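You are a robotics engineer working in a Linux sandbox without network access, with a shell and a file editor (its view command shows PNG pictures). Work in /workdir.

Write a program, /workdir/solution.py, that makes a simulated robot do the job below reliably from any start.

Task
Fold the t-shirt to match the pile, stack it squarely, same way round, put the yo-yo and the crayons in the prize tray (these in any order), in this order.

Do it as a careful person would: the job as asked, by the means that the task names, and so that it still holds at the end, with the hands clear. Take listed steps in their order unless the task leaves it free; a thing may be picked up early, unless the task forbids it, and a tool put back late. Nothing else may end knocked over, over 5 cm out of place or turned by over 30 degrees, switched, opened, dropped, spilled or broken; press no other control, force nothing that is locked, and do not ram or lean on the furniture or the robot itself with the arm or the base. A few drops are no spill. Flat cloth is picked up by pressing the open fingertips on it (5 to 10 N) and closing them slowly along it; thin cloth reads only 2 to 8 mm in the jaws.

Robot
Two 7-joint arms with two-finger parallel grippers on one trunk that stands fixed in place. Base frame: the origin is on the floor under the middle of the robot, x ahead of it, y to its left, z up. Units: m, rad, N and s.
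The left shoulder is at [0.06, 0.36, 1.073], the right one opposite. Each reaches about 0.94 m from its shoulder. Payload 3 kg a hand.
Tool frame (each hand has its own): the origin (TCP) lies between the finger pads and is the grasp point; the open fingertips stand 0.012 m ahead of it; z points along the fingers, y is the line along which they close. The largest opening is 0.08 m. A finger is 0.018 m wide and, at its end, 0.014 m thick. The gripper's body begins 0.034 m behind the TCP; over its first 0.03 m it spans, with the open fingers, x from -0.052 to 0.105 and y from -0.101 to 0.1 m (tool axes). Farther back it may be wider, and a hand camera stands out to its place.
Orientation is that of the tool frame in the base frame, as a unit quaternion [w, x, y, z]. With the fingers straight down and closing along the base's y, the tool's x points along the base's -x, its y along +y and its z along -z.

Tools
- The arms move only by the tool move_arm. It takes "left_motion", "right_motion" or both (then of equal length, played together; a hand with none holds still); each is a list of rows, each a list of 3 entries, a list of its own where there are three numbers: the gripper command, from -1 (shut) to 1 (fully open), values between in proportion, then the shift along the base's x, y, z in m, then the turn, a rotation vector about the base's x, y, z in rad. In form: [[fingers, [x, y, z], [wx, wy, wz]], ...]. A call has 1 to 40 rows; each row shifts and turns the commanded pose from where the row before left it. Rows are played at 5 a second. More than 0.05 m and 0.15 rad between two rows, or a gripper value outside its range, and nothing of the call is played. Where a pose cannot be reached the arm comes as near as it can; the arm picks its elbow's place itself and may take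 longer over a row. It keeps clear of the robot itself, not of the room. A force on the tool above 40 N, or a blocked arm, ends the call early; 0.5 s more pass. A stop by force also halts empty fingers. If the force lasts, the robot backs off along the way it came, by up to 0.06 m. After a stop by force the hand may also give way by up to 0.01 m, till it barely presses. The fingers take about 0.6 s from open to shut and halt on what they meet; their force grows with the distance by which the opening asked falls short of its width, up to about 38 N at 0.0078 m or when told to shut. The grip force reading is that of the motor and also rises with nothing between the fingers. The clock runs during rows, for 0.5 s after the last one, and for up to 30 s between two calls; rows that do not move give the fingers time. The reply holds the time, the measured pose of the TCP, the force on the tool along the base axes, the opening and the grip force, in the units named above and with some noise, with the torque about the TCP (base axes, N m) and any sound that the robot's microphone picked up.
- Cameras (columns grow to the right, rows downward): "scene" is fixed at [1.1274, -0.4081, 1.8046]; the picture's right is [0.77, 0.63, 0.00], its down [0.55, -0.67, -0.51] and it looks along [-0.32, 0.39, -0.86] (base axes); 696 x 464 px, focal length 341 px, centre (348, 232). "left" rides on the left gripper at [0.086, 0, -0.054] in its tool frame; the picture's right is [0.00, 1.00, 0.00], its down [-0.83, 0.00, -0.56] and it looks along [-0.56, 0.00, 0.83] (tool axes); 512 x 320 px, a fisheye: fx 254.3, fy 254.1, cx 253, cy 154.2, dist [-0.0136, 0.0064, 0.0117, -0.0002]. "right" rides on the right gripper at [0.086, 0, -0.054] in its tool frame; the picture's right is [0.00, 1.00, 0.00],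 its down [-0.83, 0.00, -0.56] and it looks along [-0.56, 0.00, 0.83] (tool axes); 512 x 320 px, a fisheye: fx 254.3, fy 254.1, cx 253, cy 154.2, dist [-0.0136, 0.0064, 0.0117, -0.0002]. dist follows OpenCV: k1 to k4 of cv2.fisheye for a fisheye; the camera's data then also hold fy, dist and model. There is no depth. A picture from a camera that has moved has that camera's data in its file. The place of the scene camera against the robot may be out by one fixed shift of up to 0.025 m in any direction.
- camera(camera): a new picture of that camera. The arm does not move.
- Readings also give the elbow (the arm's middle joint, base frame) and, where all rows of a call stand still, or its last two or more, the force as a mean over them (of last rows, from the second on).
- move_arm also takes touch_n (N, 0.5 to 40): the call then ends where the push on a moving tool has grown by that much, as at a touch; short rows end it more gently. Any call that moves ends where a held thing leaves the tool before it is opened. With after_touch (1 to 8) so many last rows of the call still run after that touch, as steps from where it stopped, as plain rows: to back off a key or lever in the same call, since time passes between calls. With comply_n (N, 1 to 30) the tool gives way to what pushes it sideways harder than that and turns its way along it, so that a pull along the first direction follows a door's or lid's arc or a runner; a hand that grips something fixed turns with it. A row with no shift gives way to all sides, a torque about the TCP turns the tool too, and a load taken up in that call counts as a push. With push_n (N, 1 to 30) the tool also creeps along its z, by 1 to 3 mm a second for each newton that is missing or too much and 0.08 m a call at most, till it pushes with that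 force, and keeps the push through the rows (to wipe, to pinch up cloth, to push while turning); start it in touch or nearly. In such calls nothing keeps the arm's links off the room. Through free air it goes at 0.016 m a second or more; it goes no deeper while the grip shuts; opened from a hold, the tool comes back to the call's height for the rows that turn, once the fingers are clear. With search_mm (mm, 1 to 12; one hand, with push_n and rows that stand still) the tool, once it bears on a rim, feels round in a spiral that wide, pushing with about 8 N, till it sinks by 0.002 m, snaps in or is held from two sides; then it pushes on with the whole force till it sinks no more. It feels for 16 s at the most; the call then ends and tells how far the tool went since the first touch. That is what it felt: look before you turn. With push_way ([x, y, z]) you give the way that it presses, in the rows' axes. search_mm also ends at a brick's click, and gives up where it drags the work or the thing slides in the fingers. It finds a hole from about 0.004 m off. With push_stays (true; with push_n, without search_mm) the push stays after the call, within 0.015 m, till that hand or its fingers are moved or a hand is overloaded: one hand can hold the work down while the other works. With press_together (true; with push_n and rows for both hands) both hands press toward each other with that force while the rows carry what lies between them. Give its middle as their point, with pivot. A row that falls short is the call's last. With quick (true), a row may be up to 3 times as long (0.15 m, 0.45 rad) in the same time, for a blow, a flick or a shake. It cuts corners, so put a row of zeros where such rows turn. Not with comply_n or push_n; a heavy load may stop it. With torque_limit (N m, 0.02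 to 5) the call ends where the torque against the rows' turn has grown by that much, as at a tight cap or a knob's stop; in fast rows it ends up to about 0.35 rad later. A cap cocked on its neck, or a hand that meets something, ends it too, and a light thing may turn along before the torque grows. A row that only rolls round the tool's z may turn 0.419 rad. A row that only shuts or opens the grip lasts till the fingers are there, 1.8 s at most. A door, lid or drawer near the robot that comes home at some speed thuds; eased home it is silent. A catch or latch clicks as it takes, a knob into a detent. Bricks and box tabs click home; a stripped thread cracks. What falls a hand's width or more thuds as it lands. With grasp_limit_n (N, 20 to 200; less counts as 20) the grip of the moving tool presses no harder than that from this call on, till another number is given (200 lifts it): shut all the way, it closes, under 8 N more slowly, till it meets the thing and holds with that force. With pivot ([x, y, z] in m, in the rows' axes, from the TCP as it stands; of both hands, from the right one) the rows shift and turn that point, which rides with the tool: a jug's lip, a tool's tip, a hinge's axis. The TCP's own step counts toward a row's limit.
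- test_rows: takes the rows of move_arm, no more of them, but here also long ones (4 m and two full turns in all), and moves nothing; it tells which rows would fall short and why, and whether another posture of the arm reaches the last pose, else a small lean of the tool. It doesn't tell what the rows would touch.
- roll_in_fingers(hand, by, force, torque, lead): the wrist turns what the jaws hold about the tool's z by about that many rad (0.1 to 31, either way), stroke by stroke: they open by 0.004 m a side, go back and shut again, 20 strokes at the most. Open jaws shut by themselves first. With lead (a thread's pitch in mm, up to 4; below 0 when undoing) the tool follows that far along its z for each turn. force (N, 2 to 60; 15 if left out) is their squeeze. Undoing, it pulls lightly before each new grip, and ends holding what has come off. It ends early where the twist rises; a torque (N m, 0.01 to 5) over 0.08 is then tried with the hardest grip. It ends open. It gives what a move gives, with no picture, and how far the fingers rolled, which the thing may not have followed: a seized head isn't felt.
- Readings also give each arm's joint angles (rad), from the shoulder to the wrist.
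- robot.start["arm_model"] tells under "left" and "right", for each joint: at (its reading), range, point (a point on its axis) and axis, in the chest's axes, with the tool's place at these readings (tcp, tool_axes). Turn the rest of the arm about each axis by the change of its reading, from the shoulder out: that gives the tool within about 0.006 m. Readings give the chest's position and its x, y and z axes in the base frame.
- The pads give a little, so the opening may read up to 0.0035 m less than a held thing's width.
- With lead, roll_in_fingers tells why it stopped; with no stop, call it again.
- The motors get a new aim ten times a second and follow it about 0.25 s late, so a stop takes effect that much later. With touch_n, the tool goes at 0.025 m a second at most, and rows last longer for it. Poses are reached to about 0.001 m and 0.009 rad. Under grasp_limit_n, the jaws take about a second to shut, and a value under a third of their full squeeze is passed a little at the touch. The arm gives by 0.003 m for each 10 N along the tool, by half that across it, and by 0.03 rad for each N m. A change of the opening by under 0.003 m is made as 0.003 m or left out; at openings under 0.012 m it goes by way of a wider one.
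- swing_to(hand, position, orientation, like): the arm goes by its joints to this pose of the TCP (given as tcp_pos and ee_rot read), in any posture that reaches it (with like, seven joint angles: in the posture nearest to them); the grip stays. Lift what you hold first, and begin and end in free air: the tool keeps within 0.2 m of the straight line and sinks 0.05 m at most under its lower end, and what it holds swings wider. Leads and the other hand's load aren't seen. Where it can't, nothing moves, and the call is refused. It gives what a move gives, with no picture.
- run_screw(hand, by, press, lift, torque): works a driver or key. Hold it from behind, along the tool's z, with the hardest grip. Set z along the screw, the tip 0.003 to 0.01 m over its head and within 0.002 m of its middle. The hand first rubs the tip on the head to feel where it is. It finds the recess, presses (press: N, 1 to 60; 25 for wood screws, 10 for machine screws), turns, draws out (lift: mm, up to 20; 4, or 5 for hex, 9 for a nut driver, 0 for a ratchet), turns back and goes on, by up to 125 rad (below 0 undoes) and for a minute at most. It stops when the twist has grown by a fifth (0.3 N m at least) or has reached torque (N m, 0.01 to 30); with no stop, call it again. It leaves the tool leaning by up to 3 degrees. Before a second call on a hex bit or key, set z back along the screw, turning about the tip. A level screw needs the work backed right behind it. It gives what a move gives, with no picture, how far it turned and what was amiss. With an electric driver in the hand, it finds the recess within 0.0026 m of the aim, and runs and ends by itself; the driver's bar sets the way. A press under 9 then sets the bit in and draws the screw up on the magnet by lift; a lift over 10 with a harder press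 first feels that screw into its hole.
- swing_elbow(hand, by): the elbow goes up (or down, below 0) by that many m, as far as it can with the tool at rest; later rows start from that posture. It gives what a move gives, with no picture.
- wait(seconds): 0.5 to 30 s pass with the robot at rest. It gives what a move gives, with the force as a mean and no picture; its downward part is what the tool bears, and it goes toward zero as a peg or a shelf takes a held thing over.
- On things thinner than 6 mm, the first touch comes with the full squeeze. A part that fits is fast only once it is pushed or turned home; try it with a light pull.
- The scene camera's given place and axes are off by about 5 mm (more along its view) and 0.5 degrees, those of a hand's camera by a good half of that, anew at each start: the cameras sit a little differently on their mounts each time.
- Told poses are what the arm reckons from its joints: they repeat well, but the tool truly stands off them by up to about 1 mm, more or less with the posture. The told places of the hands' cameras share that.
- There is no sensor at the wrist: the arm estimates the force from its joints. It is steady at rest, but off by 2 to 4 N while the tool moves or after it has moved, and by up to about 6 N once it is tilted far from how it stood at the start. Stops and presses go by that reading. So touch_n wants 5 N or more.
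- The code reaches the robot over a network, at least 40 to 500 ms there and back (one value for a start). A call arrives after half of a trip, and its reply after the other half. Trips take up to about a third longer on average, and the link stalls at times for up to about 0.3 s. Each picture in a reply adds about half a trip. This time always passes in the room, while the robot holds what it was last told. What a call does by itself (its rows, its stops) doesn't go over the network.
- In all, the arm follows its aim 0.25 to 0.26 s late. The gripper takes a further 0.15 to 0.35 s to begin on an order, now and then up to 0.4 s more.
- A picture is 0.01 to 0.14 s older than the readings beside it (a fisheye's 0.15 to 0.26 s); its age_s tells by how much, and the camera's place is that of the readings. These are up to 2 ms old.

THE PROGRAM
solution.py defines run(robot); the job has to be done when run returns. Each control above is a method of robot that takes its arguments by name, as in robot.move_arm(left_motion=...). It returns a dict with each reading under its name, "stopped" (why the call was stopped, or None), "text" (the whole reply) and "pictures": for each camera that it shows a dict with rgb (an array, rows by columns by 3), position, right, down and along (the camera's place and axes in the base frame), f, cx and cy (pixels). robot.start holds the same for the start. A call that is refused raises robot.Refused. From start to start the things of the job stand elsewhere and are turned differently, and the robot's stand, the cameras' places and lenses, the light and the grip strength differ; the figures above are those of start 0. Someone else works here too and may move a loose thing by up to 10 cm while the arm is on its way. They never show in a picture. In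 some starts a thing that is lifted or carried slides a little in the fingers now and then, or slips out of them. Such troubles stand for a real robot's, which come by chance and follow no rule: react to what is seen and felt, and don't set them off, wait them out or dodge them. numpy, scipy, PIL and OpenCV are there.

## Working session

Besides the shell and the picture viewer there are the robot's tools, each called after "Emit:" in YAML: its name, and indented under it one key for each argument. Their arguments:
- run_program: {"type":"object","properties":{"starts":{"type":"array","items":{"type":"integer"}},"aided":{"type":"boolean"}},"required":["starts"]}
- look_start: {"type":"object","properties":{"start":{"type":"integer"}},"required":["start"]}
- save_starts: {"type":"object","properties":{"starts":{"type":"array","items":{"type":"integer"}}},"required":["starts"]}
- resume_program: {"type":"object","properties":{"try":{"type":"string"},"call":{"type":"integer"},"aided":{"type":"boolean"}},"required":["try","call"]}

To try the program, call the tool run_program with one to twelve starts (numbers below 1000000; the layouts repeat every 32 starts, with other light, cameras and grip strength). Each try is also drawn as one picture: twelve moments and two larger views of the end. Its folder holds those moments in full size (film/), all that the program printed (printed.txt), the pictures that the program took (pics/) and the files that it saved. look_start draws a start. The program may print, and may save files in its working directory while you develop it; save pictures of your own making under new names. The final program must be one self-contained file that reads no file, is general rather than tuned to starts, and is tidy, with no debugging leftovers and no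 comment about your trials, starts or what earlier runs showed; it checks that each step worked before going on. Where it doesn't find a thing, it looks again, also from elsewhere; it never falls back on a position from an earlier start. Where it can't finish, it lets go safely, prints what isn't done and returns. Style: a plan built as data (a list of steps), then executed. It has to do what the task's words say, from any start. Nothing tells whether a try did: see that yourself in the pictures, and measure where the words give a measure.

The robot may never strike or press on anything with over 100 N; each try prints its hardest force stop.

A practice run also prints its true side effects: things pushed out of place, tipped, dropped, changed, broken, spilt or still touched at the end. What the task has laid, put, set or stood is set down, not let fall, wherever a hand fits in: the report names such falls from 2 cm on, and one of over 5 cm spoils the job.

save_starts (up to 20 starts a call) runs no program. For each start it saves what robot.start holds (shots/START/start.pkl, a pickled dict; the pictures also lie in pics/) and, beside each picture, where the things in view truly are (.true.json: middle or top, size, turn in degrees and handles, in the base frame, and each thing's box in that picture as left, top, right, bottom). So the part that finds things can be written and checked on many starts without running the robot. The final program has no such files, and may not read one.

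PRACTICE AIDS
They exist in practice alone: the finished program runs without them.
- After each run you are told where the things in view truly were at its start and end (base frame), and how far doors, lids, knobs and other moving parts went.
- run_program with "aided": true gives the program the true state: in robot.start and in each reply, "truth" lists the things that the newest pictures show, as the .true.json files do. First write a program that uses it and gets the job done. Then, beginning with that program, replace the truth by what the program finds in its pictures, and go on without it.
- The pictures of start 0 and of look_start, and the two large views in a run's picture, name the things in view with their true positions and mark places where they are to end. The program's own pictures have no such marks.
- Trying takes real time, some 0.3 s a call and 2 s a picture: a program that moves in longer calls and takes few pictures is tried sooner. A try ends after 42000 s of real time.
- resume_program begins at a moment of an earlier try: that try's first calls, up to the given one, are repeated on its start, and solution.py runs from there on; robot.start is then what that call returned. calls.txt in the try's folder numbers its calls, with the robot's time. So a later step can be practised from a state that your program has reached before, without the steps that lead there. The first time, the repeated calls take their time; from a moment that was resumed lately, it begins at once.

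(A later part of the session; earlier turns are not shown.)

```bash
cd /workdir && cat src/a_head.py src/b_vision.py
```

```text
"""Fold a t-shirt like those on its pile, stack it there, then put the two toys in the prize tray."""
from collections import Counter
from contextlib import suppress
from dataclasses import dataclass
from functools import partial
from itertools import islice, product
import re
from typing import Callable
import os, pickle, sys, time  #dbg

import cv2
import numpy as np
from scipy import ndimage
from scipy.spatial import cKDTree
from scipy.spatial.transform import Rotation
LOG = open('log.txt', 'w') if os.path.basename(os.path.dirname(os.getcwd())) == 'runs' else None  #dbg
DBG = os.environ.get('DBG')  #dbg
def log(*a): print(*a, file=LOG or sys.stdout, flush=True)  #dbg
np.set_printoptions(precision=3, suppress=True, linewidth=200)  #dbg


class Trouble(Exception):
    """A step did not go as it should."""


class OutOfReach(Trouble):
    """The arms cannot carry out a plan. Nothing has moved."""


# ---------------------------------------------------------------- plane geometry

def unit(v):
    return np.asarray(v, float) / (np.linalg.norm(v, axis=-1, keepdims=True) + 1e-12)


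def length(v):
    return np.linalg.norm(v, axis=-1)


def bearing(v):
    return np.arctan2(v[..., 1], v[..., 0])


def way(angle):
    return np.stack([np.cos(angle), np.sin(angle)], -1)


def wrap(angle, period=2 * np.pi):
    return (angle + period / 2) % period - period / 2


def turned(points, angle):
    return np.asarray(points) @ way(np.array([angle, angle + np.pi / 2]))


def at_height(xy, z):
    xy = np.asarray(xy, float)[..., :2]
    return np.concatenate([xy, np.full_like(xy[..., :1], z)], -1)


def along_edges(corners, step):
    """Evenly spaced points round a polygon."""
    pairs = zip(corners, np.roll(corners, -1, 0))
    return np.vstack([np.linspace(p, q, max(1, round(length(q - p) / step)), endpoint=False) for p, q in pairs])


def covering(corners, step=0.05):
    """Points round a polygon and across its inside."""
    rim = along_edges(corners, step)
    return np.vstack([rim, (rim[::2] + rim.mean(0)) / 2, rim.mean(0)])


def edge_directions(outline, reach=2):
    return unit(np.roll(outline, -reach, 0) - np.roll(outline, reach, 0))


@dataclass
class Box:
    """A rectangle on the table; size[0] is measured along its angle."""
    centre: np.ndarray
    size: np.ndarray
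    angle: float

    @classmethod
    def around(cls, points, angle=None):
        """The tightest box round the points: at the given angle, else with its long side first."""
        if angle is None:
            _, size, degrees = cv2.minAreaRect(np.float32(points * 1000))
            angle = np.radians(degrees + 90 * (size[1] > size[0]))
        local = turned(points, -angle)
        return cls(turned((local.min(0) + local.max(0)) / 2, angle), np.ptp(local, axis=0), angle)

    def facing(self, direction):
        """The same box, with its angle that of the side nearest to the direction."""
        quarters = round(float(wrap(direction - self.angle)) / (np.pi / 2))
        return Box(self.centre, np.roll(self.size, quarters), wrap(self.angle + quarters * np.pi / 2))

    def local(self, points):
        return turned(points - self.centre, -self.angle)

    def place(self, points):
        return self.centre + turned(points, self.angle)

    def corners(self, inset=0.0):
        return self.place(np.array([[1, 1], [-1, 1], [-1, -1], [1, -1]]) * (self.size / 2 - inset))

    def outside(self, points):
        """How far each point lies beyond the box's edges (below 0 inside)."""
        return (np.abs(self.local(points)) - self.size / 2).max(-1)


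# ---------------------------------------------------------------- maps of the table, seen from above

CELL = 0.0025
ORIGIN = np.array([-0.2, -1.2])
GRID = ORIGIN + CELL * np.stack(np.meshgrid(np.arange(600), np.arange(960), indexing='ij'), -1)


def sample(field, points):
    cells = np.clip(np.rint((np.asarray(points)[..., :2] - ORIGIN) / CELL), 0, np.array(field.shape) - 1).astype(int)
    return field[cells[..., 0], cells[..., 1]]


def depth(mask):
    """The distance to the mask's edge: above 0 inside, below 0 outside."""
    inner, outer = (cv2.distanceTransform(np.uint8(m), cv2.DIST_L2, 5) for m in (mask, ~mask))
    return CELL * np.clip(inner - outer, -1000, 1000)


def opened(mask, radius):
    return depth(depth(mask) > radius) >= -radius


def blobs(mask, least_area):
    """The mask's connected parts, largest first."""
    labels, _ = ndimage.label(mask)
    areas = np.bincount(labels.ravel())[1:] * CELL ** 2
    return [labels == i + 1 for i in np.argsort(-areas) if areas[i] >= least_area]


def hull(mask):
    corners = cv2.convexHull(cv2.findNonZero(np.uint8(mask)))
    return cv2.fillConvexPoly(np.zeros(mask.shape, np.uint8), corners, 1) > 0


def outline_of(mask):
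    """Points 5 mm apart round a blob, counter-clockwise."""
    contours, _ = cv2.findContours(np.uint8(mask), cv2.RETR_EXTERNAL, cv2.CHAIN_APPROX_NONE)
    points = ORIGIN + CELL * max(contours, key=len)[:, 0, ::-1]
    points = ndimage.gaussian_filter1d(points, 1.0, axis=0, mode='wrap')
    run = np.r_[0, np.cumsum(length(np.diff(points, axis=0)))]
    return np.stack([np.interp(np.arange(0, run[-1], 0.005), run, column) for column in points.T], -1)


class Picture:
    """A hand camera's picture, taken with open jaws, as two tints: how green and how warm each pixel is.

    The camera's colour cast is read off the white fingers, unless it is known already."""

    def __init__(self, shot, cast=None):
        self.rgb = shot['rgb']  #dbg
        self.camera = {key: np.asarray(value, float) for key, value in shot.items()
                       if key in ('position', 'right', 'down', 'along', 'f', 'fy', 'cx', 'cy', 'dist')}
        self.position = self.camera['position']
        red, green, blue = cv2.split(np.log(cv2.GaussianBlur(np.float32(shot['rgb']), (0, 0), 0.8) + 4))
        tints = np.dstack([green - (red + blue) / 2, red - blue])
        rows, columns = np.indices(red.shape)
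        across, down = np.abs(columns - shot['cx']) / shot['f'], (rows - shot['cy']) / shot['f']
        fingers = (np.abs(across - 0.49) < 0.04) & (np.abs(down - 0.45) < 0.03)
        gripper = (down > 0.48) | ((down > 0.15) & (across > 0.28) & (across < 0.45 + down))
        vignette = np.hypot(across, down) > 1.0
        self.cast = np.median(tints[fingers], 0) if cast is None else cast
        self.tints = np.float32(np.dstack([tints - self.cast, ~gripper & ~vignette]))

    def pixels(self, points):
        c = self.camera
        x, y, z = ((points - self.position) @ c[axis] for axis in ('right', 'down', 'along'))
        off_axis = np.hypot(x, y) + 1e-9
        angle = np.minimum(np.arctan2(off_axis, z), 1.5)
        scale = angle * np.polyval(np.r_[c['dist'][::-1], 1], angle ** 2) / off_axis
        return np.float32(c['cx'] + c['f'] * scale * x), np.float32(c['cy'] + c['fy'] * scale * y)

    def from_above(self, z, grid=GRID):
        """What the picture shows at each place of the grid, taking all of it to lie at height z."""
        green, warm, clear = cv2.split(cv2.remap(self.tints, *self.pixels(at_height(grid, z)), cv2.INTER_LINEAR))
        kinds = {'table': (green > 0.06) & (np.abs(warm) < 0.35),
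                 'cloth': (warm > 0.65) & (green > -0.17),
                 'yo-yo': (warm > 0.6) & (green < -0.28),
                 'crayons': (warm < -0.4) & (green > -0.17),
                 'tray': (warm < 0.1) & (green < -0.17),
                 'seen': True}
        return {kind: mask & (clear > 0.99) for kind, mask in kinds.items()}


def height_where_views_agree(pictures, kind, heights, grid):
    """The height of a flat thing: that at which two pictures put it in the same place."""
    def mismatch(z):
        a, b = (picture.from_above(z, grid) for picture in pictures)
        both = a['seen'] & b['seen']
        return (((a[kind] ^ b[kind]) & both).sum() + 1) / (((a[kind] | b[kind]) & both).sum() + 1)
    return min(heights, key=mismatch)


def lettering(blob, view):
    """The places of the white print inside a blob of cloth."""
    return GRID[(depth(blob) > 0.008) & view['seen'] & ~view['cloth'] & ~view['table'] & ~view['yo-yo']]


# ---------------------------------------------------------------- the shirt's pattern
# Its axes: x runs from the hem toward the collar, with the neck at 0; y is the distance from the middle line.

HALF_PATTERN = np.array([[-0.468, 0.170], [-0.193, 0.172], [-0.202, 0.212], [-0.118, 0.264],
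                         [-0.044, 0.148], [-0.009, 0.066], [0.005, 0.058], [-0.008, 0.015]])
HEM, ARMPIT, CUFF, SLEEVE, SHOULDER_END, NECK_SIDE = HALF_PATTERN[:6]
PRINT_MIDDLE, PRINT_AREA = np.array([-0.16, 0.0]), 0.008
WAIST, DIAGONAL = (HEM[0] + NECK_SIDE[0]) / 2, length(SLEEVE - HEM * [1, -1])
PATTERN = along_edges(np.vstack([HALF_PATTERN * [1, -1], HALF_PATTERN[::-1]]), 0.005)
PATTERN_EDGES = edge_directions(PATTERN)
EDGE_WEIGHT = 0.015


@dataclass
class Corner:
    """A corner of an outline. Its sharpness runs from 0 (none) over 0.7 (square) to 1."""
    index: int
    place: np.ndarray
    pointing: np.ndarray
    sharpness: float

    @property
    def grip(self):
        return self.place - self.pointing * np.interp(self.sharpness, (0.75, 0.95), (0.02, 0.035))


def corners_of(outline, trusted):
    pointing = (unit(outline - np.roll(outline, 7, 0)) + unit(outline - np.roll(outline, -7, 0))) / 2
    sharpness = (pointing * turned(edge_directions(outline, 7), -np.pi / 2)).sum(1)
    peaks = (sharpness == ndimage.maximum_filter1d(sharpness, 9, mode='wrap')) & (sharpness > 0.1) & trusted
    return [Corner(i, outline[i], unit(pointing[i]), sharpness[i]) for i in np.flatnonzero(peaks)]


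class Shirt:
    """The shirt as it lies: its outline, and the flat pattern laid over it where the two agree best."""

    def __init__(self, blob, view, hidden, expected=None):
        self.blob, self.middle = blob, GRID[blob].mean(0)
        self.outline = outline_of(blob)
        self.true_edge = sample(depth(hidden), self.outline) < -0.008
        self.points, self.edges = self.outline[self.true_edge], edge_directions(self.outline)[self.true_edge]
        self.tree = cKDTree(np.hstack([self.points, EDGE_WEIGHT * self.edges]))
        self.corners, self.letters = corners_of(self.outline, self.true_edge), lettering(blob, view)
        self.face_up = len(self.letters) * CELL ** 2 > 0.1 * PRINT_AREA
        fits = [self.refined(*guess) for guess in ([expected] if expected else self.guesses())]
        self.adopt(*max(fits, key=lambda fit: self.merit(*fit)))
        self.recognised = self.merit(self.neck, self.angle) > (0.25 if expected else 0.55)

    def adopt(self, neck, angle):
        self.neck, self.angle = neck, angle
        from_hidden_edge = cKDTree(self.outline[~self.true_edge]).query(self.place(PATTERN))[0]
        self.gaps = np.minimum(self.matches(neck, angle)[0], from_hidden_edge)

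    def guesses(self):
        """Each pair of parallel bits of outline and pattern votes for a place of the neck."""
        found = []
        for angle in np.radians(np.arange(0, 360, 5)):
            seen, own = np.nonzero(self.edges @ turned(PATTERN_EDGES, angle).T > 0.98)
            necks = self.points[seen] - turned(PATTERN, angle)[own] - self.middle
            votes = ndimage.gaussian_filter(np.histogram2d(*necks.T, 100, [[-0.5, 0.5]] * 2)[0], 1.0)
            best = np.array(np.unravel_index(votes.argmax(), votes.shape))
            found.append((votes.max(), self.middle + best * 0.01 - 0.495, angle))
        return [guess[1:] for guess in sorted(found, key=lambda guess: -guess[0])[:24]]

    def matches(self, neck, angle):
        return self.tree.query(np.hstack([neck + turned(PATTERN, angle), EDGE_WEIGHT * turned(PATTERN_EDGES, angle)]))

    def refined(self, neck, angle):
        for tolerance in (0.025, 0.02, 0.015, 0.015, 0.012, 0.012):
            gaps, nearest = self.matches(neck, angle)
            arms, normals = turned(PATTERN, angle), turned(PATTERN_EDGES, angle + np.pi / 2)
            weights = np.exp(-(gaps / tolerance) ** 2 / 2)
            errors = ((self.points[nearest] - neck - arms) * normals).sum(1)
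            slopes = np.c_[normals, (turned(arms, np.pi / 2) * normals).sum(1)]
            step = np.linalg.solve(slopes.T * weights @ slopes + np.diag([1, 1, 0.05]), slopes.T @ (weights * errors))
            neck, angle = neck + step[:2], angle + step[2]
        return neck, wrap(angle)

    def merit(self, neck, angle):
        """The length of outline that agrees, less what speaks against this fit."""
        agreed = np.exp(-(self.matches(neck, angle)[0] / 0.009) ** 2 / 2).sum()
        polygon = np.float32(PATTERN[::3])
        astray = sum(cv2.pointPolygonTest(polygon, p.tolist(), True) < -0.025 for p in turned(self.points - neck, -angle))
        misprint = length(neck + turned(PRINT_MIDDLE, angle) - self.letters.mean(0)) if self.face_up else 0
        return 0.005 * (agreed - 0.5 * astray) - 3 * max(0, misprint - 0.04)

    def place(self, points):
        return self.neck + turned(points, self.angle)

    def inside(self, place, margin=0.012):
        """The nearest place that lies at least that far within the cloth."""
        places = GRID[depth(self.blob) >= margin]
        return place if length(places - place).min() < CELL else places[length(places - place).argmin()]

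    def flatness(self, point, reach=0.06):
        """The share of the pattern's edge round that point which the outline shows."""
        return np.mean(self.gaps[length(PATTERN - point) < reach] < 0.02)

    def print_shows(self):
        """Whether the chest is up, with no sleeve lying on it."""
        aside = turned(self.letters - self.neck, -self.angle)[:, 1]
        return min((aside > 0).sum(), (aside < 0).sum()) * CELL ** 2 > 0.3 * PRINT_AREA

    def corner_at(self, point, within):
        """The outline's corner that best stands for that corner of the pattern, if there is one."""
        near = [c for c in self.corners if c.sharpness > 0.4 and length(c.place - self.place(point)) < within]
        return min(near, key=lambda c: length(c.place - self.place(point)) - 0.05 * c.sharpness, default=None)

    def spot(self, point):
        """Where a point of the pattern lies, going by the outline next to it."""
        near, neck = length(PATTERN - point) < 0.07, self.neck
        for _ in range(4):
            gaps, nearest = self.matches(neck, self.angle)
            normals, weights = turned(PATTERN_EDGES, self.angle + np.pi / 2), near * np.exp(-(gaps / 0.025) ** 2)
            errors = ((self.points[nearest] - neck - turned(PATTERN, self.angle)) * normals).sum(1)
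            neck = neck + np.linalg.solve(normals.T * weights @ normals + 3 * np.eye(2), normals.T @ (weights * errors))
        return neck + turned(point, self.angle)
```

```bash
cd /workdir && cat src/c_arms.py src/d_table.py
```

```text
# ---------------------------------------------------------------- the arms
# A pose is [x, y, z, yaw, lean x, lean y]. At yaw 0 the jaws close along y and the camera is on the robot's side;
# the lean is how far, and which way, the fingers point away from straight down.

SIDE = {'left': 1, 'right': -1}
OTHER = {'left': 'right', 'right': 'left'}
SHOULDER = {hand: np.array([0.06, 0.36 * side, 1.073]) for hand, side in SIDE.items()}
WRIST_BACK, WRIST_ASIDE = 0.207, 0.088
EASY_STRETCH, UTMOST_STRETCH, SAFE_STRETCH = (0.26, 0.695), (0.26, 0.714), (0.24, 0.715)
UPRIGHT_REACH, LEANING_REACH, RAISED_REACH = (0.31, 0.78), (0.22, 0.85), (0.2, 0.89)
NEAR_HAND_REACH, FAR_HAND_REACH, STACKING_REACH = (0.33, 0.85), (0.25, 0.77), (0.23, 0.85)
YAW_MIDDLE, YAW_PLAY = -0.785, 2.65
FINGERTIP, WIDE_OPEN = 0.012, 0.08
CAMERA_PLACE, CAMERA_SIGHT = np.array([0.086, 0, -0.054]), unit([-0.36, 0, 0.93])
HAND_BALLS = np.array([[0, 0.065, -0.065], [0, -0.065, -0.065], [0.07, 0, -0.065], [0, 0, -0.14], [0, 0, -0.25]])
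BALL_RADII = np.array([0.07, 0.07, 0.07, 0.09, 0.17])
ROW_TIME, OUT_OF_REACH = 0.2, 'out of reach'
LOOKOUT = {hand: np.array([0.52, 0.36 * side, 1.33, 0, -0.42, 0]) for hand, side in SIDE.items()}
ASIDE = {hand: np.array([0.42, 0.58 * side, 1.25, 0, -0.2, 0]) for hand, side in SIDE.items()}


def tool_axes(pose):
    turn = Rotation.from_rotvec([pose[5], -pose[4], 0]) * Rotation.from_rotvec([0, 0, pose[3]])
    return turn.as_matrix() * [-1, 1, -1]


def overstretch(hand, position, leans, limits=EASY_STRETCH):
    """How much too near to the shoulder, or too far from it, the wrist would be."""
    tilt = length(leans)[..., None]
    fingers = np.concatenate([leans * np.sinc(tilt / np.pi), -np.cos(tilt)], -1)
    arm = position - WRIST_BACK * fingers - SHOULDER[hand]
    stretch = np.hypot((arm * fingers).sum(-1), length(np.cross(arm, fingers)) - WRIST_ASIDE)
    return np.maximum(np.maximum(limits[0] - stretch, stretch - limits[1]), 0)


def pose_at(hand, position, yaw, lean=(0, 0), level=False, limits=EASY_STRETCH):
    """A pose with as little added lean as the reach asks for. A level one keeps both fingertips equally high."""
    position = np.asarray(position, float)
    direction = way(yaw) if level else unit((position - SHOULDER[hand])[:2])
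    added = np.linspace(-1.2, 1.2, 241)
    leans = lean + added[:, None] * direction
    allowed = (length(leans) <= max(0.8, length(lean))) & ((leans @ direction <= 0.43) | (not level))
    cost = overstretch(hand, position, leans, limits) + 1e-3 * np.abs(added) + ~allowed
    return np.r_[position, yaw, leans[cost.argmin()]]


def reach_to_spare(hand, points, reach=LEANING_REACH):
    radius = length(np.asarray(points)[..., :2] - SHOULDER[hand][:2])
    return np.minimum(radius - reach[0], reach[1] - radius)


def middle_yaw(hand, position):
    return bearing(position[..., :2] - SHOULDER[hand][:2]) + SIDE[hand] * YAW_MIDDLE


def yaws_for(hand, position, closing):
    """The yaws within the wrist's range at which the jaws close along the given line."""
    middle = middle_yaw(hand, position)
    offsets = wrap(bearing(closing) + np.array([np.pi, -np.pi]) / 2 - middle)
    return middle + offsets[np.abs(offsets) < YAW_PLAY]


def hand_balls(path):
    """The room that a hand and its wrist want at each pose, as the middles of some balls."""
    return np.array([pose[:3] + HAND_BALLS @ tool_axes(pose).T for pose in path])


def crowding(one, other):
    return np.max(BALL_RADII + BALL_RADII[:, None] - length(one[:, None] - other[:, :, None]), initial=0)


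def viewing_pose(hand, target, height):
    """The hand's camera looks at the target from that height: from straight above, or as nearly as the arm reaches."""
    for share in np.arange(0, 0.7, 0.02):
        eye = target + at_height(share * (SHOULDER[hand] - target), height)
        lean = np.array([np.arctan2(target[0] - eye[0], height) + np.arcsin(CAMERA_SIGHT[0]), 0])
        position = eye - tool_axes(np.r_[eye, 0, lean]) @ CAMERA_PLACE
        if not overstretch(hand, position, lean, (0, EASY_STRETCH[1])):
            break
    return pose_at(hand, position, 0, lean)


def shifted(hand, pose, by):
    return pose_at(hand, pose[:3] + by, pose[3], pose[4:])


class Arms:
    def __init__(self, robot):
        self.robot, self.reading, self.casts = robot, robot.start, {}
        self.gap = {hand: self.width(hand) for hand in SIDE}
        self.gap = {h: 0. if robot.start[h + '_grasp_force'] > 3 else self.gap[h] for h in SIDE}; self.calls = self.shots = 0; self.t0 = time.time(); self.truth = {}  #dbg

    def width(self, hand):
        return self.reading[hand + '_gripper_width']

    def pose(self, hand):
        position = np.array(self.reading[hand + '_tcp_pos'])
        axes = Rotation.from_quat(np.roll(self.reading[hand + '_ee_rot'], -1)).as_matrix()
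        lean = axes[:2, 2] / np.sinc(np.arccos(np.clip(-axes[2, 2], -1, 1)) / np.pi)
        yaw = bearing(-Rotation.from_rotvec([-lean[1], lean[0], 0]).apply(axes[:, 0]))
        middle = middle_yaw(hand, position)
        return np.r_[position, middle + wrap(yaw - middle), lean]

    def rows(self, hand, poses):
        axes = [tool_axes(pose) for pose in poses]
        fingers = float(np.clip(2 * self.gap[hand] / WIDE_OPEN - 1, -1, 1))
        return [[fingers, (poses[i + 1] - poses[i])[:3].tolist(),
                 Rotation.from_matrix(axes[i + 1] @ axes[i].T).as_rotvec().tolist()] for i in range(len(poses) - 1)]

    def play(self, rows, **options):
        """Returns why the rows were cut short, if they were."""
        for first in range(0, max(map(len, rows.values())), 40):
            motions = {hand + '_motion': own[first:first + 40] for hand, own in rows.items()}
            self.reading = self.robot.move_arm(**motions, **options)
            d = self.reading; self.calls += 1; log('%3d %-10s t=%.1f r=%.0f' % (self.calls, [n for n in (sys._getframe(k).f_code.co_name for k in range(2, 7)) if n not in ('play', 'follow', 'move', 'jaws', '<listcomp>')][0][:10], d['clock'], time.time() - self.t0), *['%s %s F%s w%.1f q%s' % (h[0], self.pose(h), d[h + '_contact_force'], d[h + '_gripper_width'] * 1e3, np.round(d[h + '_joint angles'], 1)) for h in rows], (d['stopped'] or '')[:70], [l[:260] for l in d['text'].split('\n') if 'reach' in l or 'sound' in l or 'thud' in l] or '')  #dbg
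            if self.reading['stopped'] or OUT_OF_REACH in self.reading['text']:
                return self.reading['stopped'] or OUT_OF_REACH
        return None

    def move(self, paths, speed=0.22, ease=1, **options):
        """The hands go together through their poses. Ease is the number of rows over which the speed changes."""
        paths = {hand: np.atleast_2d(path) for hand, path in paths.items()}
        count = max(map(len, paths.values()))
        stops = np.stack([np.vstack([self.pose(hand), path] + [path[-1]] * (count - len(path)))
                          for hand, path in paths.items()], 1)
        track = [stops[:1]] * ease
        for start, end in zip(stops, stops[1:]):
            step = end - start
            seconds = max(length(step[:, :3]).max() / speed, length(step[:, 3:] * [1, 1.2, 1.2]).max() / 0.65, ROW_TIME)
            track.append(np.linspace(start, end, int(np.ceil(seconds / ROW_TIME)) + 1)[1:])
        track = np.concatenate(track + [stops[-1:]] * (ease - 1))
        track = np.array([track[i:i + ease].mean(0) for i in range(len(track) - ease + 1)])
        track = np.array([[pose_at(hand, pose[:3], pose[3], pose[4:], limits=SAFE_STRETCH)
                           for hand, pose in zip(paths, poses)] for poses in track])
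        for _ in range(3):
            stopped = self.follow(list(paths), track, **options)
            now = np.array([self.pose(hand) for hand in paths])
            reached = length((track - now)[..., :3]).sum(1).argmin()
            if stopped != OUT_OF_REACH or reached > len(track) - 3:
                break
            track = np.concatenate([[now], track[reached + 2:]])
        if not options and length((track[-1] - now)[:, :3]).max() > 0.015:
            raise Trouble(f'a move ended early ({stopped})')
        return stopped

    def follow(self, hands, track, **options):
        steps = np.diff(track, axis=0)
        sizes = np.maximum(length(steps[..., :3]) / 0.049, length(steps[..., 3:] * [1, 1.2, 1.2]) / 0.135).max(1)
        track = np.concatenate([track[:1]] + [np.linspace(*ends, int(size) + 2)[1:] for *ends, size in zip(track, track[1:], sizes)])
        return self.play({hand: self.rows(hand, track[:, i]) for i, hand in enumerate(hands)}, **options)

    def shortfall(self, paths):
        """By how much the arms would miss these poses, going there from where they are. An idle one goes aside."""
        motions, count = {}, max(map(len, paths.values()))
        for hand in SIDE:
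            path = paths.get(hand, [ASIDE[hand]] * count)
            approach = np.linspace(self.pose(hand), shifted(hand, path[0], [0, 0, 0.12]), 7)
            approach[1:] = [pose_at(hand, pose[:3], pose[3], pose[4:]) for pose in approach[1:]]
            motions[hand + '_motion'] = self.rows(hand, [*approach, *path])
        misses = re.findall(r'short by (\S+) m and (\S+) rad', (text := self.robot.test_rows(**motions)['text']))
        self.calls += 1; log('%3d test' % self.calls, [p[0][3:] for p in paths.values()], text[:170].replace('\n', '|'))  #dbg
        return max((float(metres) + 0.1 * float(angle) for metres, angle in misses), default=float('short' in text))

    def jaws(self, hands, gap, **options):
        self.gap.update(dict.fromkeys(hands, gap))
        self.play({hand: self.rows(hand, [self.pose(hand)] * 2) for hand in hands}, **options)

    def touch_down(self, hand, distance, force=6):
        return self.move({hand: self.pose(hand) - [0, 0, distance, 0, 0, 0]}, speed=0.008, touch_n=force)

    def travel(self, goals, safe_z):
        """Through free air: up to the safe height, across, and down. Hands that stand close together draw apart to turn."""
        def ways_out(poses):
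            between = np.sum([SIDE[hand] * at_height(pose, 0) for hand, pose in poses.items()], 0)
            apart = unit(between) * max(0, 0.36 - length(between)) / 2 * (len(poses) == 2)
            for hand, pose in poses.items():
                off_trunk = max(0, 0.3 - pose[0]) * (SIDE[hand] * pose[1] < 0.1)
                raised = shifted(hand, pose, [off_trunk, 0, max(0, safe_z - pose[2])])
                yield [raised, shifted(hand, raised, SIDE[hand] * apart)] if apart.any() else [raised]
        leaving, coming = ways_out({hand: self.pose(hand) for hand in goals}), ways_out(goals)
        self.move({hand: [*out, *back[::-1], goals[hand]] for hand, out, back in zip(goals, leaving, coming)}, ease=2)

    def untwist(self, hand):
        """Brings the elbow back over the line from shoulder to hand if it has wandered off. The hand has to be in free air."""
        joints, pose = self.reading[hand + '_joint angles'], self.pose(hand)
        swing = -SIDE[hand] * float(bearing(pose[:3] - SHOULDER[hand]))
        if abs(joints[2]) > 0.55:
            like = [swing, 0, 0, joints[3], 0, joints[5], float(np.clip(swing + SIDE[hand] * pose[3], -2.8, 2.8))]
            with suppress(self.robot.Refused):
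                self.calls += 1  #dbg
                self.reading = self.robot.swing_to(hand=hand, position=self.reading[hand + '_tcp_pos'],
                                                   orientation=self.reading[hand + '_ee_rot'], like=like)
            log('%3d untwist' % self.calls, hand, self.reading['clock'], np.round(joints, 1), np.round(self.reading[hand + '_joint angles'], 1), self.pose(hand) - pose, self.reading['stopped'])  #dbg

    def picture(self, hand):
        if self.width(hand) < WIDE_OPEN - 0.003:
            self.jaws([hand], WIDE_OPEN)
        reply = self.robot.camera(camera=hand)
        self.calls += 1; self.shots += 1; p = reply['pictures'][hand]; name = 'p%03d_%s' % (self.shots, hand); pickle.dump(dict(p, truth=reply.get('truth')), open(name + '.pkl', 'wb')); cv2.imwrite(name + '.png', p['rgb'][..., ::-1]); log('%3d' % self.calls, name, *[{k: v for k, v in t.items() if k not in ('name', 'box', 'corners')} for t in reply.get('truth') or [] if t['name'] == 'orange t-shirt'])  #dbg
        picture = Picture(reply['pictures'][hand], self.casts.get(hand))
        self.casts[hand] = picture.cast
        return picture


# ---------------------------------------------------------------- what is on the table

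TOYS = ('crayons', 'yo-yo')
HEIGHT = {'yo-yo': 0.032, 'crayons': 0.02, 'tray': 0.03}
LEAST_AREA = {'yo-yo': 0.0012, 'crayons': 0.0015, 'tray': 0.01, 'cloth': 0.012}


def things_in(view, kind, region):
    """The blobs of one kind within a region, with their prints and highlights filled in."""
    mask = view[kind] & region
    if kind != 'cloth':
        mask = ~opened(~mask, 0.015)
    return blobs(opened(ndimage.binary_fill_holes(mask), 1.5 * CELL), LEAST_AREA[kind])


def wholly_seen(blob, view):
    return view['seen'][depth(blob) > -0.008].all()


def gripper_skin(gap):
    """Points on the fingers and on the gripper's body, in the tool's axes."""
    fingers = product((-0.011, 0.011), np.outer((1, -1), (gap / 2, gap / 2 + 0.016)).ravel(), (FINGERTIP,))
    body = product(np.linspace(-0.052, 0.105, 12), np.linspace(-0.1, 0.1, 11), (-0.034, -0.1))
    return np.array([*fingers, *body])


class Table:
    """The table top and the things on it, from pictures taken high above it."""

    def __init__(self, pictures, z):
        self.pictures, self.z = pictures, z
        views = [picture.from_above(z) for picture in pictures]
        bare, seen = (np.sum([view[kind] for view in views], 0) for kind in ('table', 'seen'))
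        found = blobs(opened(bare > seen / 2, 0.01), 0.1)
        if not found:
            raise Trouble('no table in sight')
        self.extent = Box.around(GRID[found[0]]).facing(0)
        beyond = self.extent.outside(GRID)
        self.top = hull(blobs(opened((bare > 0) & (beyond < 0), 0.01), 0.1)[0])
        self.things = {}
        for picture in pictures:
            self.note(picture, picture.from_above(z + 0.02))
        known = np.any([view[kind] for view in views for kind in LEAST_AREA], 0)
        unknown = (beyond < -0.01) & ~known & (bare == 0) & (seen > 0)
        self.from_edge = depth(self.top)
        standing = [blob for blob in blobs(opened(unknown, 0.025), 0.015) if self.from_edge[blob].max() > 0.03]
        self.from_fixtures = -depth(np.any([np.zeros_like(unknown), *standing], 0))
        self.fixtures = self.from_fixtures < 0  #dbg
        self.pile_height, self.pile_topping = 0.06, 0

    def note(self, picture, view):
        """Keeps, for each thing, the sighting from most nearly above it."""
        found = [(kind, blob) for kind in HEIGHT for blob in things_in(view, kind, self.top)[:1]]
        for blob in things_in(view, 'cloth', self.top)[:2]:
            square = blob.sum() * CELL ** 2 > 0.85 * Box.around(GRID[blob]).size.prod()
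            found.append(('pile' if square else 'shirt', blob))
        for name, blob in found:
            box = Box.around(GRID[blob])
            box.slant = length(box.centre - picture.position[:2]) + (not wholly_seen(blob, view))
            if name not in self.things or box.slant < self.things[name].slant:
                self.things[name] = box

    def room(self, points, ignore=()):
        """How far each point is from the table's edge and from the things on it."""
        gaps = [box.outside(points) - 0.02 * (name == 'pile') for name, box in self.things.items() if name != 'shirt' and name not in ignore]
        return np.min([sample(self.from_edge, points), sample(self.from_fixtures, points), *gaps], 0)

    def relief(self, points, ignore=()):
        """How high things stand at each point."""
        heights = [np.clip(3.2 * (0.005 - sample(self.from_fixtures, points)), 0, 0.3)]
        for name, height in {**HEIGHT, 'pile': self.pile_height + self.pile_topping}.items():
            if name in self.things and name not in ignore:
                beyond = self.things[name].outside(points[..., :2])
                heights.append(height * ((beyond < 0.003) & ((beyond > -0.008) | (name != 'tray'))))
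        return np.max(heights, 0)

    def clash(self, pose, gap, ignore=(), shifts=np.zeros(3)):
        """How deep the gripper would stand in things, at the pose or at each shift from it."""
        skin = gripper_skin(gap) @ tool_axes(pose).T + pose[:3] + shifts[..., None, :]
        heights = self.relief(skin, ignore)
        return np.max((self.z + heights - skin[..., 2]) * (heights > 0), -1, initial=0)

    def best_site(self, cloth, holds, angles, near, ignore=(), extra_cost=None):
        """Where a piece of work fits: the cloth's points on free table, each hold (hand, point, reach) within reach.

        The angles come in order of preference. Returns the misfit, and the place and angle of the work's axes."""
        origins = GRID[::6, ::6][self.from_edge[::6, ::6] > -0.1]
        sites = []
        for angle in angles:
            cramped = np.maximum(0.025 - self.room(origins[:, None] + turned(cloth, angle), ignore), 0)
            misfit = cramped.max(1) + 60 * cramped.max(1) ** 2 + 3 * cramped.mean(1)
            misfit += 0.02 * length(origins + turned(cloth.mean(0), angle) - near) + 0.02 * abs(angle - angles[0])
            if extra_cost:
                misfit += extra_cost(origins, angle)
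            for hand, point, reach in holds:
                places = origins + turned(point, angle)
                spare = reach_to_spare(hand, places, reach)
                misfit += (1.5 if reach == RAISED_REACH else 5) * np.maximum(0.01 - spare, 0) + 0.15 * np.maximum(0.07 - spare, 0)
                if reach != RAISED_REACH:
                    misfit += 2 * np.maximum(0.08 - sample(self.from_fixtures, places), 0)
                    misfit += sum(0.3 * np.maximum(0.1 - self.things[toy].outside(places), 0) for toy in TOYS if toy not in ignore)
            sites.append((misfit.min(), origins[misfit.argmin()], angle))
        return min(sites, key=lambda site: site[0])


def angles_about(angle, play, step=0.15):
    return angle + np.array(sorted(np.arange(-round(play / step), round(play / step) + 1) * step, key=abs))
```

```bash
cd /workdir && cat src/e_work.py
```

```text
# ---------------------------------------------------------------- looking and handling

PINCH_GAP, PINCH_HEIGHT, PINCH_FORCE = 0.035, FINGERTIP + 0.0011, 25
HELD_WIDTH = 0.0008
SWING_ROWS = 6
# A lift, per waypoint: its share of the way across and of the way up.
LIFT = np.array([[0, 0], [0.02, 0.25], [0.2, 0.65], [0.45, 0.9], [0.7, 1.0]])
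STRAIGHT_LIFT = np.array([[0, 0], [0, 0.5], [0, 0.95], [0.3, 1.0], [0.65, 1.0]])
# A lay keeps the hanging cloth slanting, so that its lower edge trails. Per waypoint: the way still to go and the
# height, each as a share of the hanging length plus a distance.
LAY = np.array([[1.0, 0.035, 1.0, 0.03], [0.74, 0.012, 0.87, 0.012], [0.37, 0.012, 0.58, 0.012],
                [0.09, 0.012, 0.24, 0.014], [0.0, 0.006, 0.0, 0.045], [0.0, 0.0, 0.0, 0.022]])


@dataclass
class Grip:
    """The line along which a hand's jaws close, its route from there as rows of [x, y, height, turn], and any lean on the way."""
    closing: np.ndarray
    route: np.ndarray
    leans: np.ndarray = 0


def fingertip_drop(tilt):
    """How far the lowest edge of the fingertips is below the tool's centre."""
    return FINGERTIP * np.cos(tilt) + 0.007 * abs(np.sin(tilt))


def descent(hanging, under_hand):
    """A lay's waypoints as (way to go, height), given the length of all that hangs and of the part under this hand."""
    heights = LAY[:, 2] * hanging + LAY[:, 3]
    to_go, marks = (LAY[:, ::2] * under_hand + LAY[:, 1::2])[::-1].T
    return np.c_[np.interp(heights, marks, to_go) + np.maximum(heights - marks[-1], 0), heights]


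def lay_routes(places, goals, descents, direction, turn=None, base=0.0, lift=LIFT):
    """Routes that lift the cloth till it hangs free and lay it out in the given direction, trailing behind the hands."""
    places, goals = np.array(places), np.array(goals)
    if turn is None:
        turn = wrap(bearing(goals[0] - goals[1]) - bearing(places[0] - places[1]))
    lays = np.array([[np.r_[goal - direction * back, base + up, turn] for back, up in waypoints]
                     for goal, waypoints in zip(goals, descents)])
    before, after, low = places.mean(0), lays[:, 0, :2].mean(0), PINCH_HEIGHT

    def lifted(place, top, across, up):
        offset = (1 - across) * (place - before) + across * turned(top[:2] - after, -turn)
        return np.r_[before + across * (after - before) + turned(offset, across * turn), low + up * (top[2] - low), across * turn]
    return [np.array([*(lifted(place, lay[0], *shares) for shares in lift), *lay]) for place, lay in zip(places, lays)]


class Worker:
    def __init__(self, robot):
        self.arms, self.table = Arms(robot), None
        self.home = self.berth = self.half_width = None
        self.first_corner = self.shirt = self.heading = self.strip = self.stacking = self.on_pile = None

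    # ---- looking

    def look(self, target, distance, hand=None):
        """A picture from above the target. Unless a hand is named, the nearer one looks and the other makes room."""
        target = at_height(target, self.table.z)
        goals = {}
        if hand is None:
            hand = 'left' if target[1] > 0 else 'right'
            goals[OTHER[hand]] = ASIDE[OTHER[hand]]
        goals[hand] = viewing_pose(hand, target, distance)
        self.arms.gap[hand] = WIDE_OPEN
        self.arms.travel(goals, self.table.z + 0.14)
        for raised in goals:
            self.arms.untwist(raised)
        return self.arms.picture(hand)

    def survey(self):
        self.arms.travel(LOOKOUT, 1.15)
        pictures = [self.arms.picture(hand) for hand in SIDE]
        z = height_where_views_agree(pictures, 'table', np.arange(0.55, 0.95, 0.005), GRID[::4, ::4])
        self.table = Table(pictures, z)
        extent = self.table.extent
        for ahead, aside in ((0.1, 0.22), (-0.15, 0.3), (0.25, 0.1)):
            for side in SIDE.values():
                pictures.append(self.look(extent.place(extent.size * [ahead, aside * side]), 0.6))
            self.table = Table(pictures, z)
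            missing = {'shirt', 'pile', *HEIGHT} - set(self.table.things)
            log('survey', z, self.table.things)  #dbg
            if not missing:
                return
        raise Trouble('not found: ' + ', '.join(sorted(missing)))

    def feel_height(self, place, guess):
        """Touches down with shut fingers and returns the height of what they met."""
        hand = max(SIDE, key=lambda h: reach_to_spare(h, place, UPRIGHT_REACH))
        above = pose_at(hand, at_height(place, guess + FINGERTIP + 0.03), bearing(place - SHOULDER[hand][:2]), level=True)
        self.arms.travel({**ASIDE, hand: above}, guess + 0.14)
        if not self.arms.touch_down(hand, 0.1):
            raise Trouble('felt nothing to touch')
        pose = self.arms.pose(hand)
        self.arms.move({hand: above})
        return pose[2] - fingertip_drop(length(pose[4:]))

    def feel_table(self):
        places = GRID[::8, ::8].reshape(-1, 2)
        spare = np.max([reach_to_spare(hand, places, UPRIGHT_REACH) for hand in SIDE], 0)
        room = np.minimum(self.table.room(places), self.table.things['shirt'].outside(places))
        z = self.feel_height(places[np.minimum(spare, room).argmax()], self.table.z)
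        rough, self.table = self.table, Table(self.table.pictures, z)
        self.table.things = {**rough.things, **self.table.things}
        log('table z', self.table.z)  #dbg

    def shirt_in(self, picture, expected=None):
        table = self.table
        view = picture.from_above(table.z + 0.004)
        eye = picture.position
        toward_eye = (eye[:2] - GRID) * table.pile_height / (eye[2] - table.z)
        pile = np.minimum(*(table.things['pile'].outside(places) for places in (GRID, GRID + toward_eye))) < 0.012
        region = (table.from_edge > -0.05) & ~pile
        found = things_in(view, 'cloth', region)
        if not found:
            return None
        shirt = Shirt(found[0], view, ~view['seen'] | ~region, expected)
        table.things['shirt'] = Box.around(shirt.outline)
        draw(self, picture, shirt)  #dbg
        return shirt

    def see_shirt(self, expected=None, height=0.6):
        target = self.table.things['shirt'].centre
        for distance in (height, 0.6, 0.6):
            shirt = self.shirt_in(self.look(target, distance), expected)
            off_centre = length(self.table.things['shirt'].centre - target)
            if shirt and (off_centre < 0.15 if shirt.true_edge.all() else off_centre < 0.03 and distance >= 0.6):
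                break
            target = self.table.things['shirt'].centre if shirt else self.table.extent.centre
        if not shirt:
            raise Trouble('the shirt is not in sight')
        return shirt

    # ---- handling cloth

    def postures(self, hand, grip):
        """Each way in which a hand could follow its route, as (cost, poses, room taken)."""
        free, closing = self.arms.gap[hand] > 0, grip.closing
        if not free:
            closing = way(self.arms.pose(hand)[3] + np.pi / 2)
        choices = [(abs(skew) * (1 if free else 0.3), yaw, tilt) for skew in angles_about(0, 1.5, 0.37) for tilt in (0, 0.4, -0.4, -0.7)
                   for yaw in yaws_for(hand, grip.route[0], turned(closing, skew)) if free or abs(yaw - self.arms.pose(hand)[3]) < 1.6]
        for cost, yaw, tilt in choices:
            leans = tilt * way(yaw + grip.route[:, 3]) + grip.leans
            path = np.array([pose_at(hand, [x, y, self.table.z + z], yaw + turn, leans[i], free and i == 0)
                             for i, (x, y, z, turn) in enumerate(grip.route)])
            twist, slope = np.abs(path[:, 3] - middle_yaw(hand, path)).max(), abs(tool_axes(path[-1])[2, 1])
            cost += 0.1 * twist + 20 * max(0, twist - YAW_PLAY) + 0.5 * length(path[0, 4:]) + 0.1 * abs(tilt) + slope
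            cost += 150 * overstretch(hand, path[:, :3], path[:, 4:]).max()
            DBG and log('     ', hand, round(yaw, 2), tilt, round(twist, 2), overstretch(hand, path[:, :3], path[:, 4:]).max(), [self.table.clash(pose, PINCH_GAP) for pose in path[[0, -1]]], cost)  #dbg
            path[0, 2] += fingertip_drop(length(path[0, 4:])) - FINGERTIP
            path[-1, 2] += max(0.026 * slope, 0.1 * slope - 0.02)
            cost += 100 * (free * self.table.clash(path[0], PINCH_GAP) + self.table.clash(path[-1], PINCH_GAP))
            yield cost, path, hand_balls(path)

    def plan_paths(self, options, most_cost=2.5):
        """The poses for the best of the options (each a grip for one hand or both) that the arms can carry out."""
        plans = []
        for grips in options:
            for picks in product(*([p for p in self.postures(hand, grip) if p[0] < most_cost] for hand, grip in grips.items())):
                costs, paths, balls = zip(*picks)
                paths, cost = dict(zip(grips, paths)), sum(costs)
                if len(picks) == 2:
                    crossed = (paths['right'] - paths['left'])[:, 1].max()
                    cost += 12 * crowding(*balls) + 20 * max(0, crossed - 0.07)
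                plans.append((cost, paths))
                plans[-1] += (costs,)  #dbg
        plans.sort(key=lambda plan: plan[0])
        log('   path cost', [(round(p[0], 2), *np.round(p[2], 2).tolist()) for p in plans[:1]]); plans = [p[:2] for p in plans]  #dbg
        for cost, paths in plans[:30]:
            if cost < 6 and self.arms.shortfall(paths) < 0.004:
                return paths
        raise OutOfReach('the cloth is out of reach')

    def pinch(self, paths, gap=PINCH_GAP, thickness=HELD_WIDTH, step=0.009):
        """The free hands press their open fingertips on the cloth where their paths begin, and shut them.

        A hand that catches less than the thickness tries again, with its path moved a step toward the middle."""
        arms = self.arms
        hands = [hand for hand in paths if arms.gap[hand]]
        idle = {hand: pose for hand, pose in ASIDE.items() if hand not in paths}
        arms.gap.update(dict.fromkeys(hands, gap))
        arms.travel({**idle, **{hand: shifted(hand, paths[hand][0], [0, 0, 0.05]) for hand in hands}}, self.table.z + 0.14)
        for retries in (2, 1, 0):
            arms.move({hand: paths[hand][0] for hand in hands}, speed=0.05, ease=2)
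            arms.jaws(hands, 0, grasp_limit_n=PINCH_FORCE)
            hands = [hand for hand in hands if arms.width(hand) < thickness]
            if not (hands and retries):
                break
            arms.jaws(hands, gap + 0.008)
            for hand in hands:
                middle = self.table.things['shirt'].centre if idle else paths[OTHER[hand]][:, :2]
                paths[hand][:, :3] += at_height(step * unit(middle - paths[hand][:, :2]), -0.0004)
            arms.move({hand: shifted(hand, paths[hand][0], [0, 0, 0.05]) for hand in hands}, speed=0.1)
        self.check_held(paths)

    def check_held(self, hands):
        for hand in hands:
            if self.arms.width(hand) < HELD_WIDTH:
                raise Trouble(f'the {hand} hand holds no cloth')

    def let_go(self, hands, stroke=(0, 0)):
        """Opens the jaws a little and strokes the pinched pleat over as they leave."""
        self.arms.jaws(hands, max(map(self.arms.width, hands)) + 0.02)
        poses = {hand: self.arms.pose(hand) for hand in hands}
        with suppress(Trouble):
            self.arms.move({hand: [shifted(hand, pose, at_height(stroke, up)) for up in (0.006, 0.05)]
                            for hand, pose in poses.items()}, speed=0.12)

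    def lift_and_lay(self, paths, taut=False, speed=0.22):
        arms, top = self.arms, len(LIFT)
        arms.move({hand: path[1:top + 1] for hand, path in paths.items()}, speed, SWING_ROWS)
        self.check_held(paths)
        if taut:
            stretch = self.pull_taut()
            paths = {hand: [shifted(hand, pose, stretch[hand]) for pose in path] for hand, path in paths.items()}
        snap(self)  #dbg
        arms.move({hand: path[top + 1:] for hand, path in paths.items()}, speed, SWING_ROWS - 1)
        self.check_held(paths)

    def pull_taut(self):
        """The hands draw apart till they feel the cloth between them. Returns the shifts that leave it just straight."""
        poses = {hand: self.arms.pose(hand) for hand in SIDE}
        outward = {hand: side * at_height(unit((poses['left'] - poses['right'])[:2]), 0) for hand, side in SIDE.items()}
        self.arms.move({hand: shifted(hand, poses[hand], 0.035 * outward[hand]) for hand in SIDE}, speed=0.012, touch_n=5)
        log('   taut', [round(length((self.arms.pose(h) - poses[h])[:3]), 4) for h in SIDE])  #dbg
        return {hand: (self.arms.pose(hand) - poses[hand])[:3] - 0.003 * outward[hand] for hand in SIDE}


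def snap(w):  #dbg
    p = w.arms.robot.camera(camera='scene')['pictures']['scene']; w.arms.calls += 1; w.arms.shots += 1; cv2.imwrite('s%03d.png' % w.arms.shots, p['rgb'][..., ::-1])  #dbg
def draw(w, picture, shirt=None, marks=(), z=0.004, centre=None, size=(300, 240), tag=''):  #dbg
    im = cv2.remap(np.ascontiguousarray(picture.rgb[..., ::-1]), *picture.pixels(at_height(GRID, w.table.z + z)), cv2.INTER_LINEAR)  #dbg
    px = lambda p: tuple(np.rint((p - ORIGIN) / CELL).astype(int)[::-1].tolist())  #dbg
    if shirt:  #dbg
        centre = w.table.things['shirt'].centre; tag += ' %.2f' % shirt.merit(shirt.neck, shirt.angle)  #dbg
        for p, g in list(zip(shirt.place(PATTERN), shirt.gaps))[::2]: cv2.circle(im, px(p), 0, (255, 0, 0) if g < 0.018 else (0, 0, 255), -1)  #dbg
    for p in marks: cv2.circle(im, px(p), 0, (255, 255, 255), -1)  #dbg
    im = cv2.getRectSubPix(im, size, tuple(map(float, px(centre))))[::-1, ::-1].copy()  #dbg
    cv2.putText(im, tag, (2, size[1] - 4), 0, 0.4, (0, 255, 255), 1); cv2.imwrite('o%03d.png' % w.arms.shots, im)  #dbg
```

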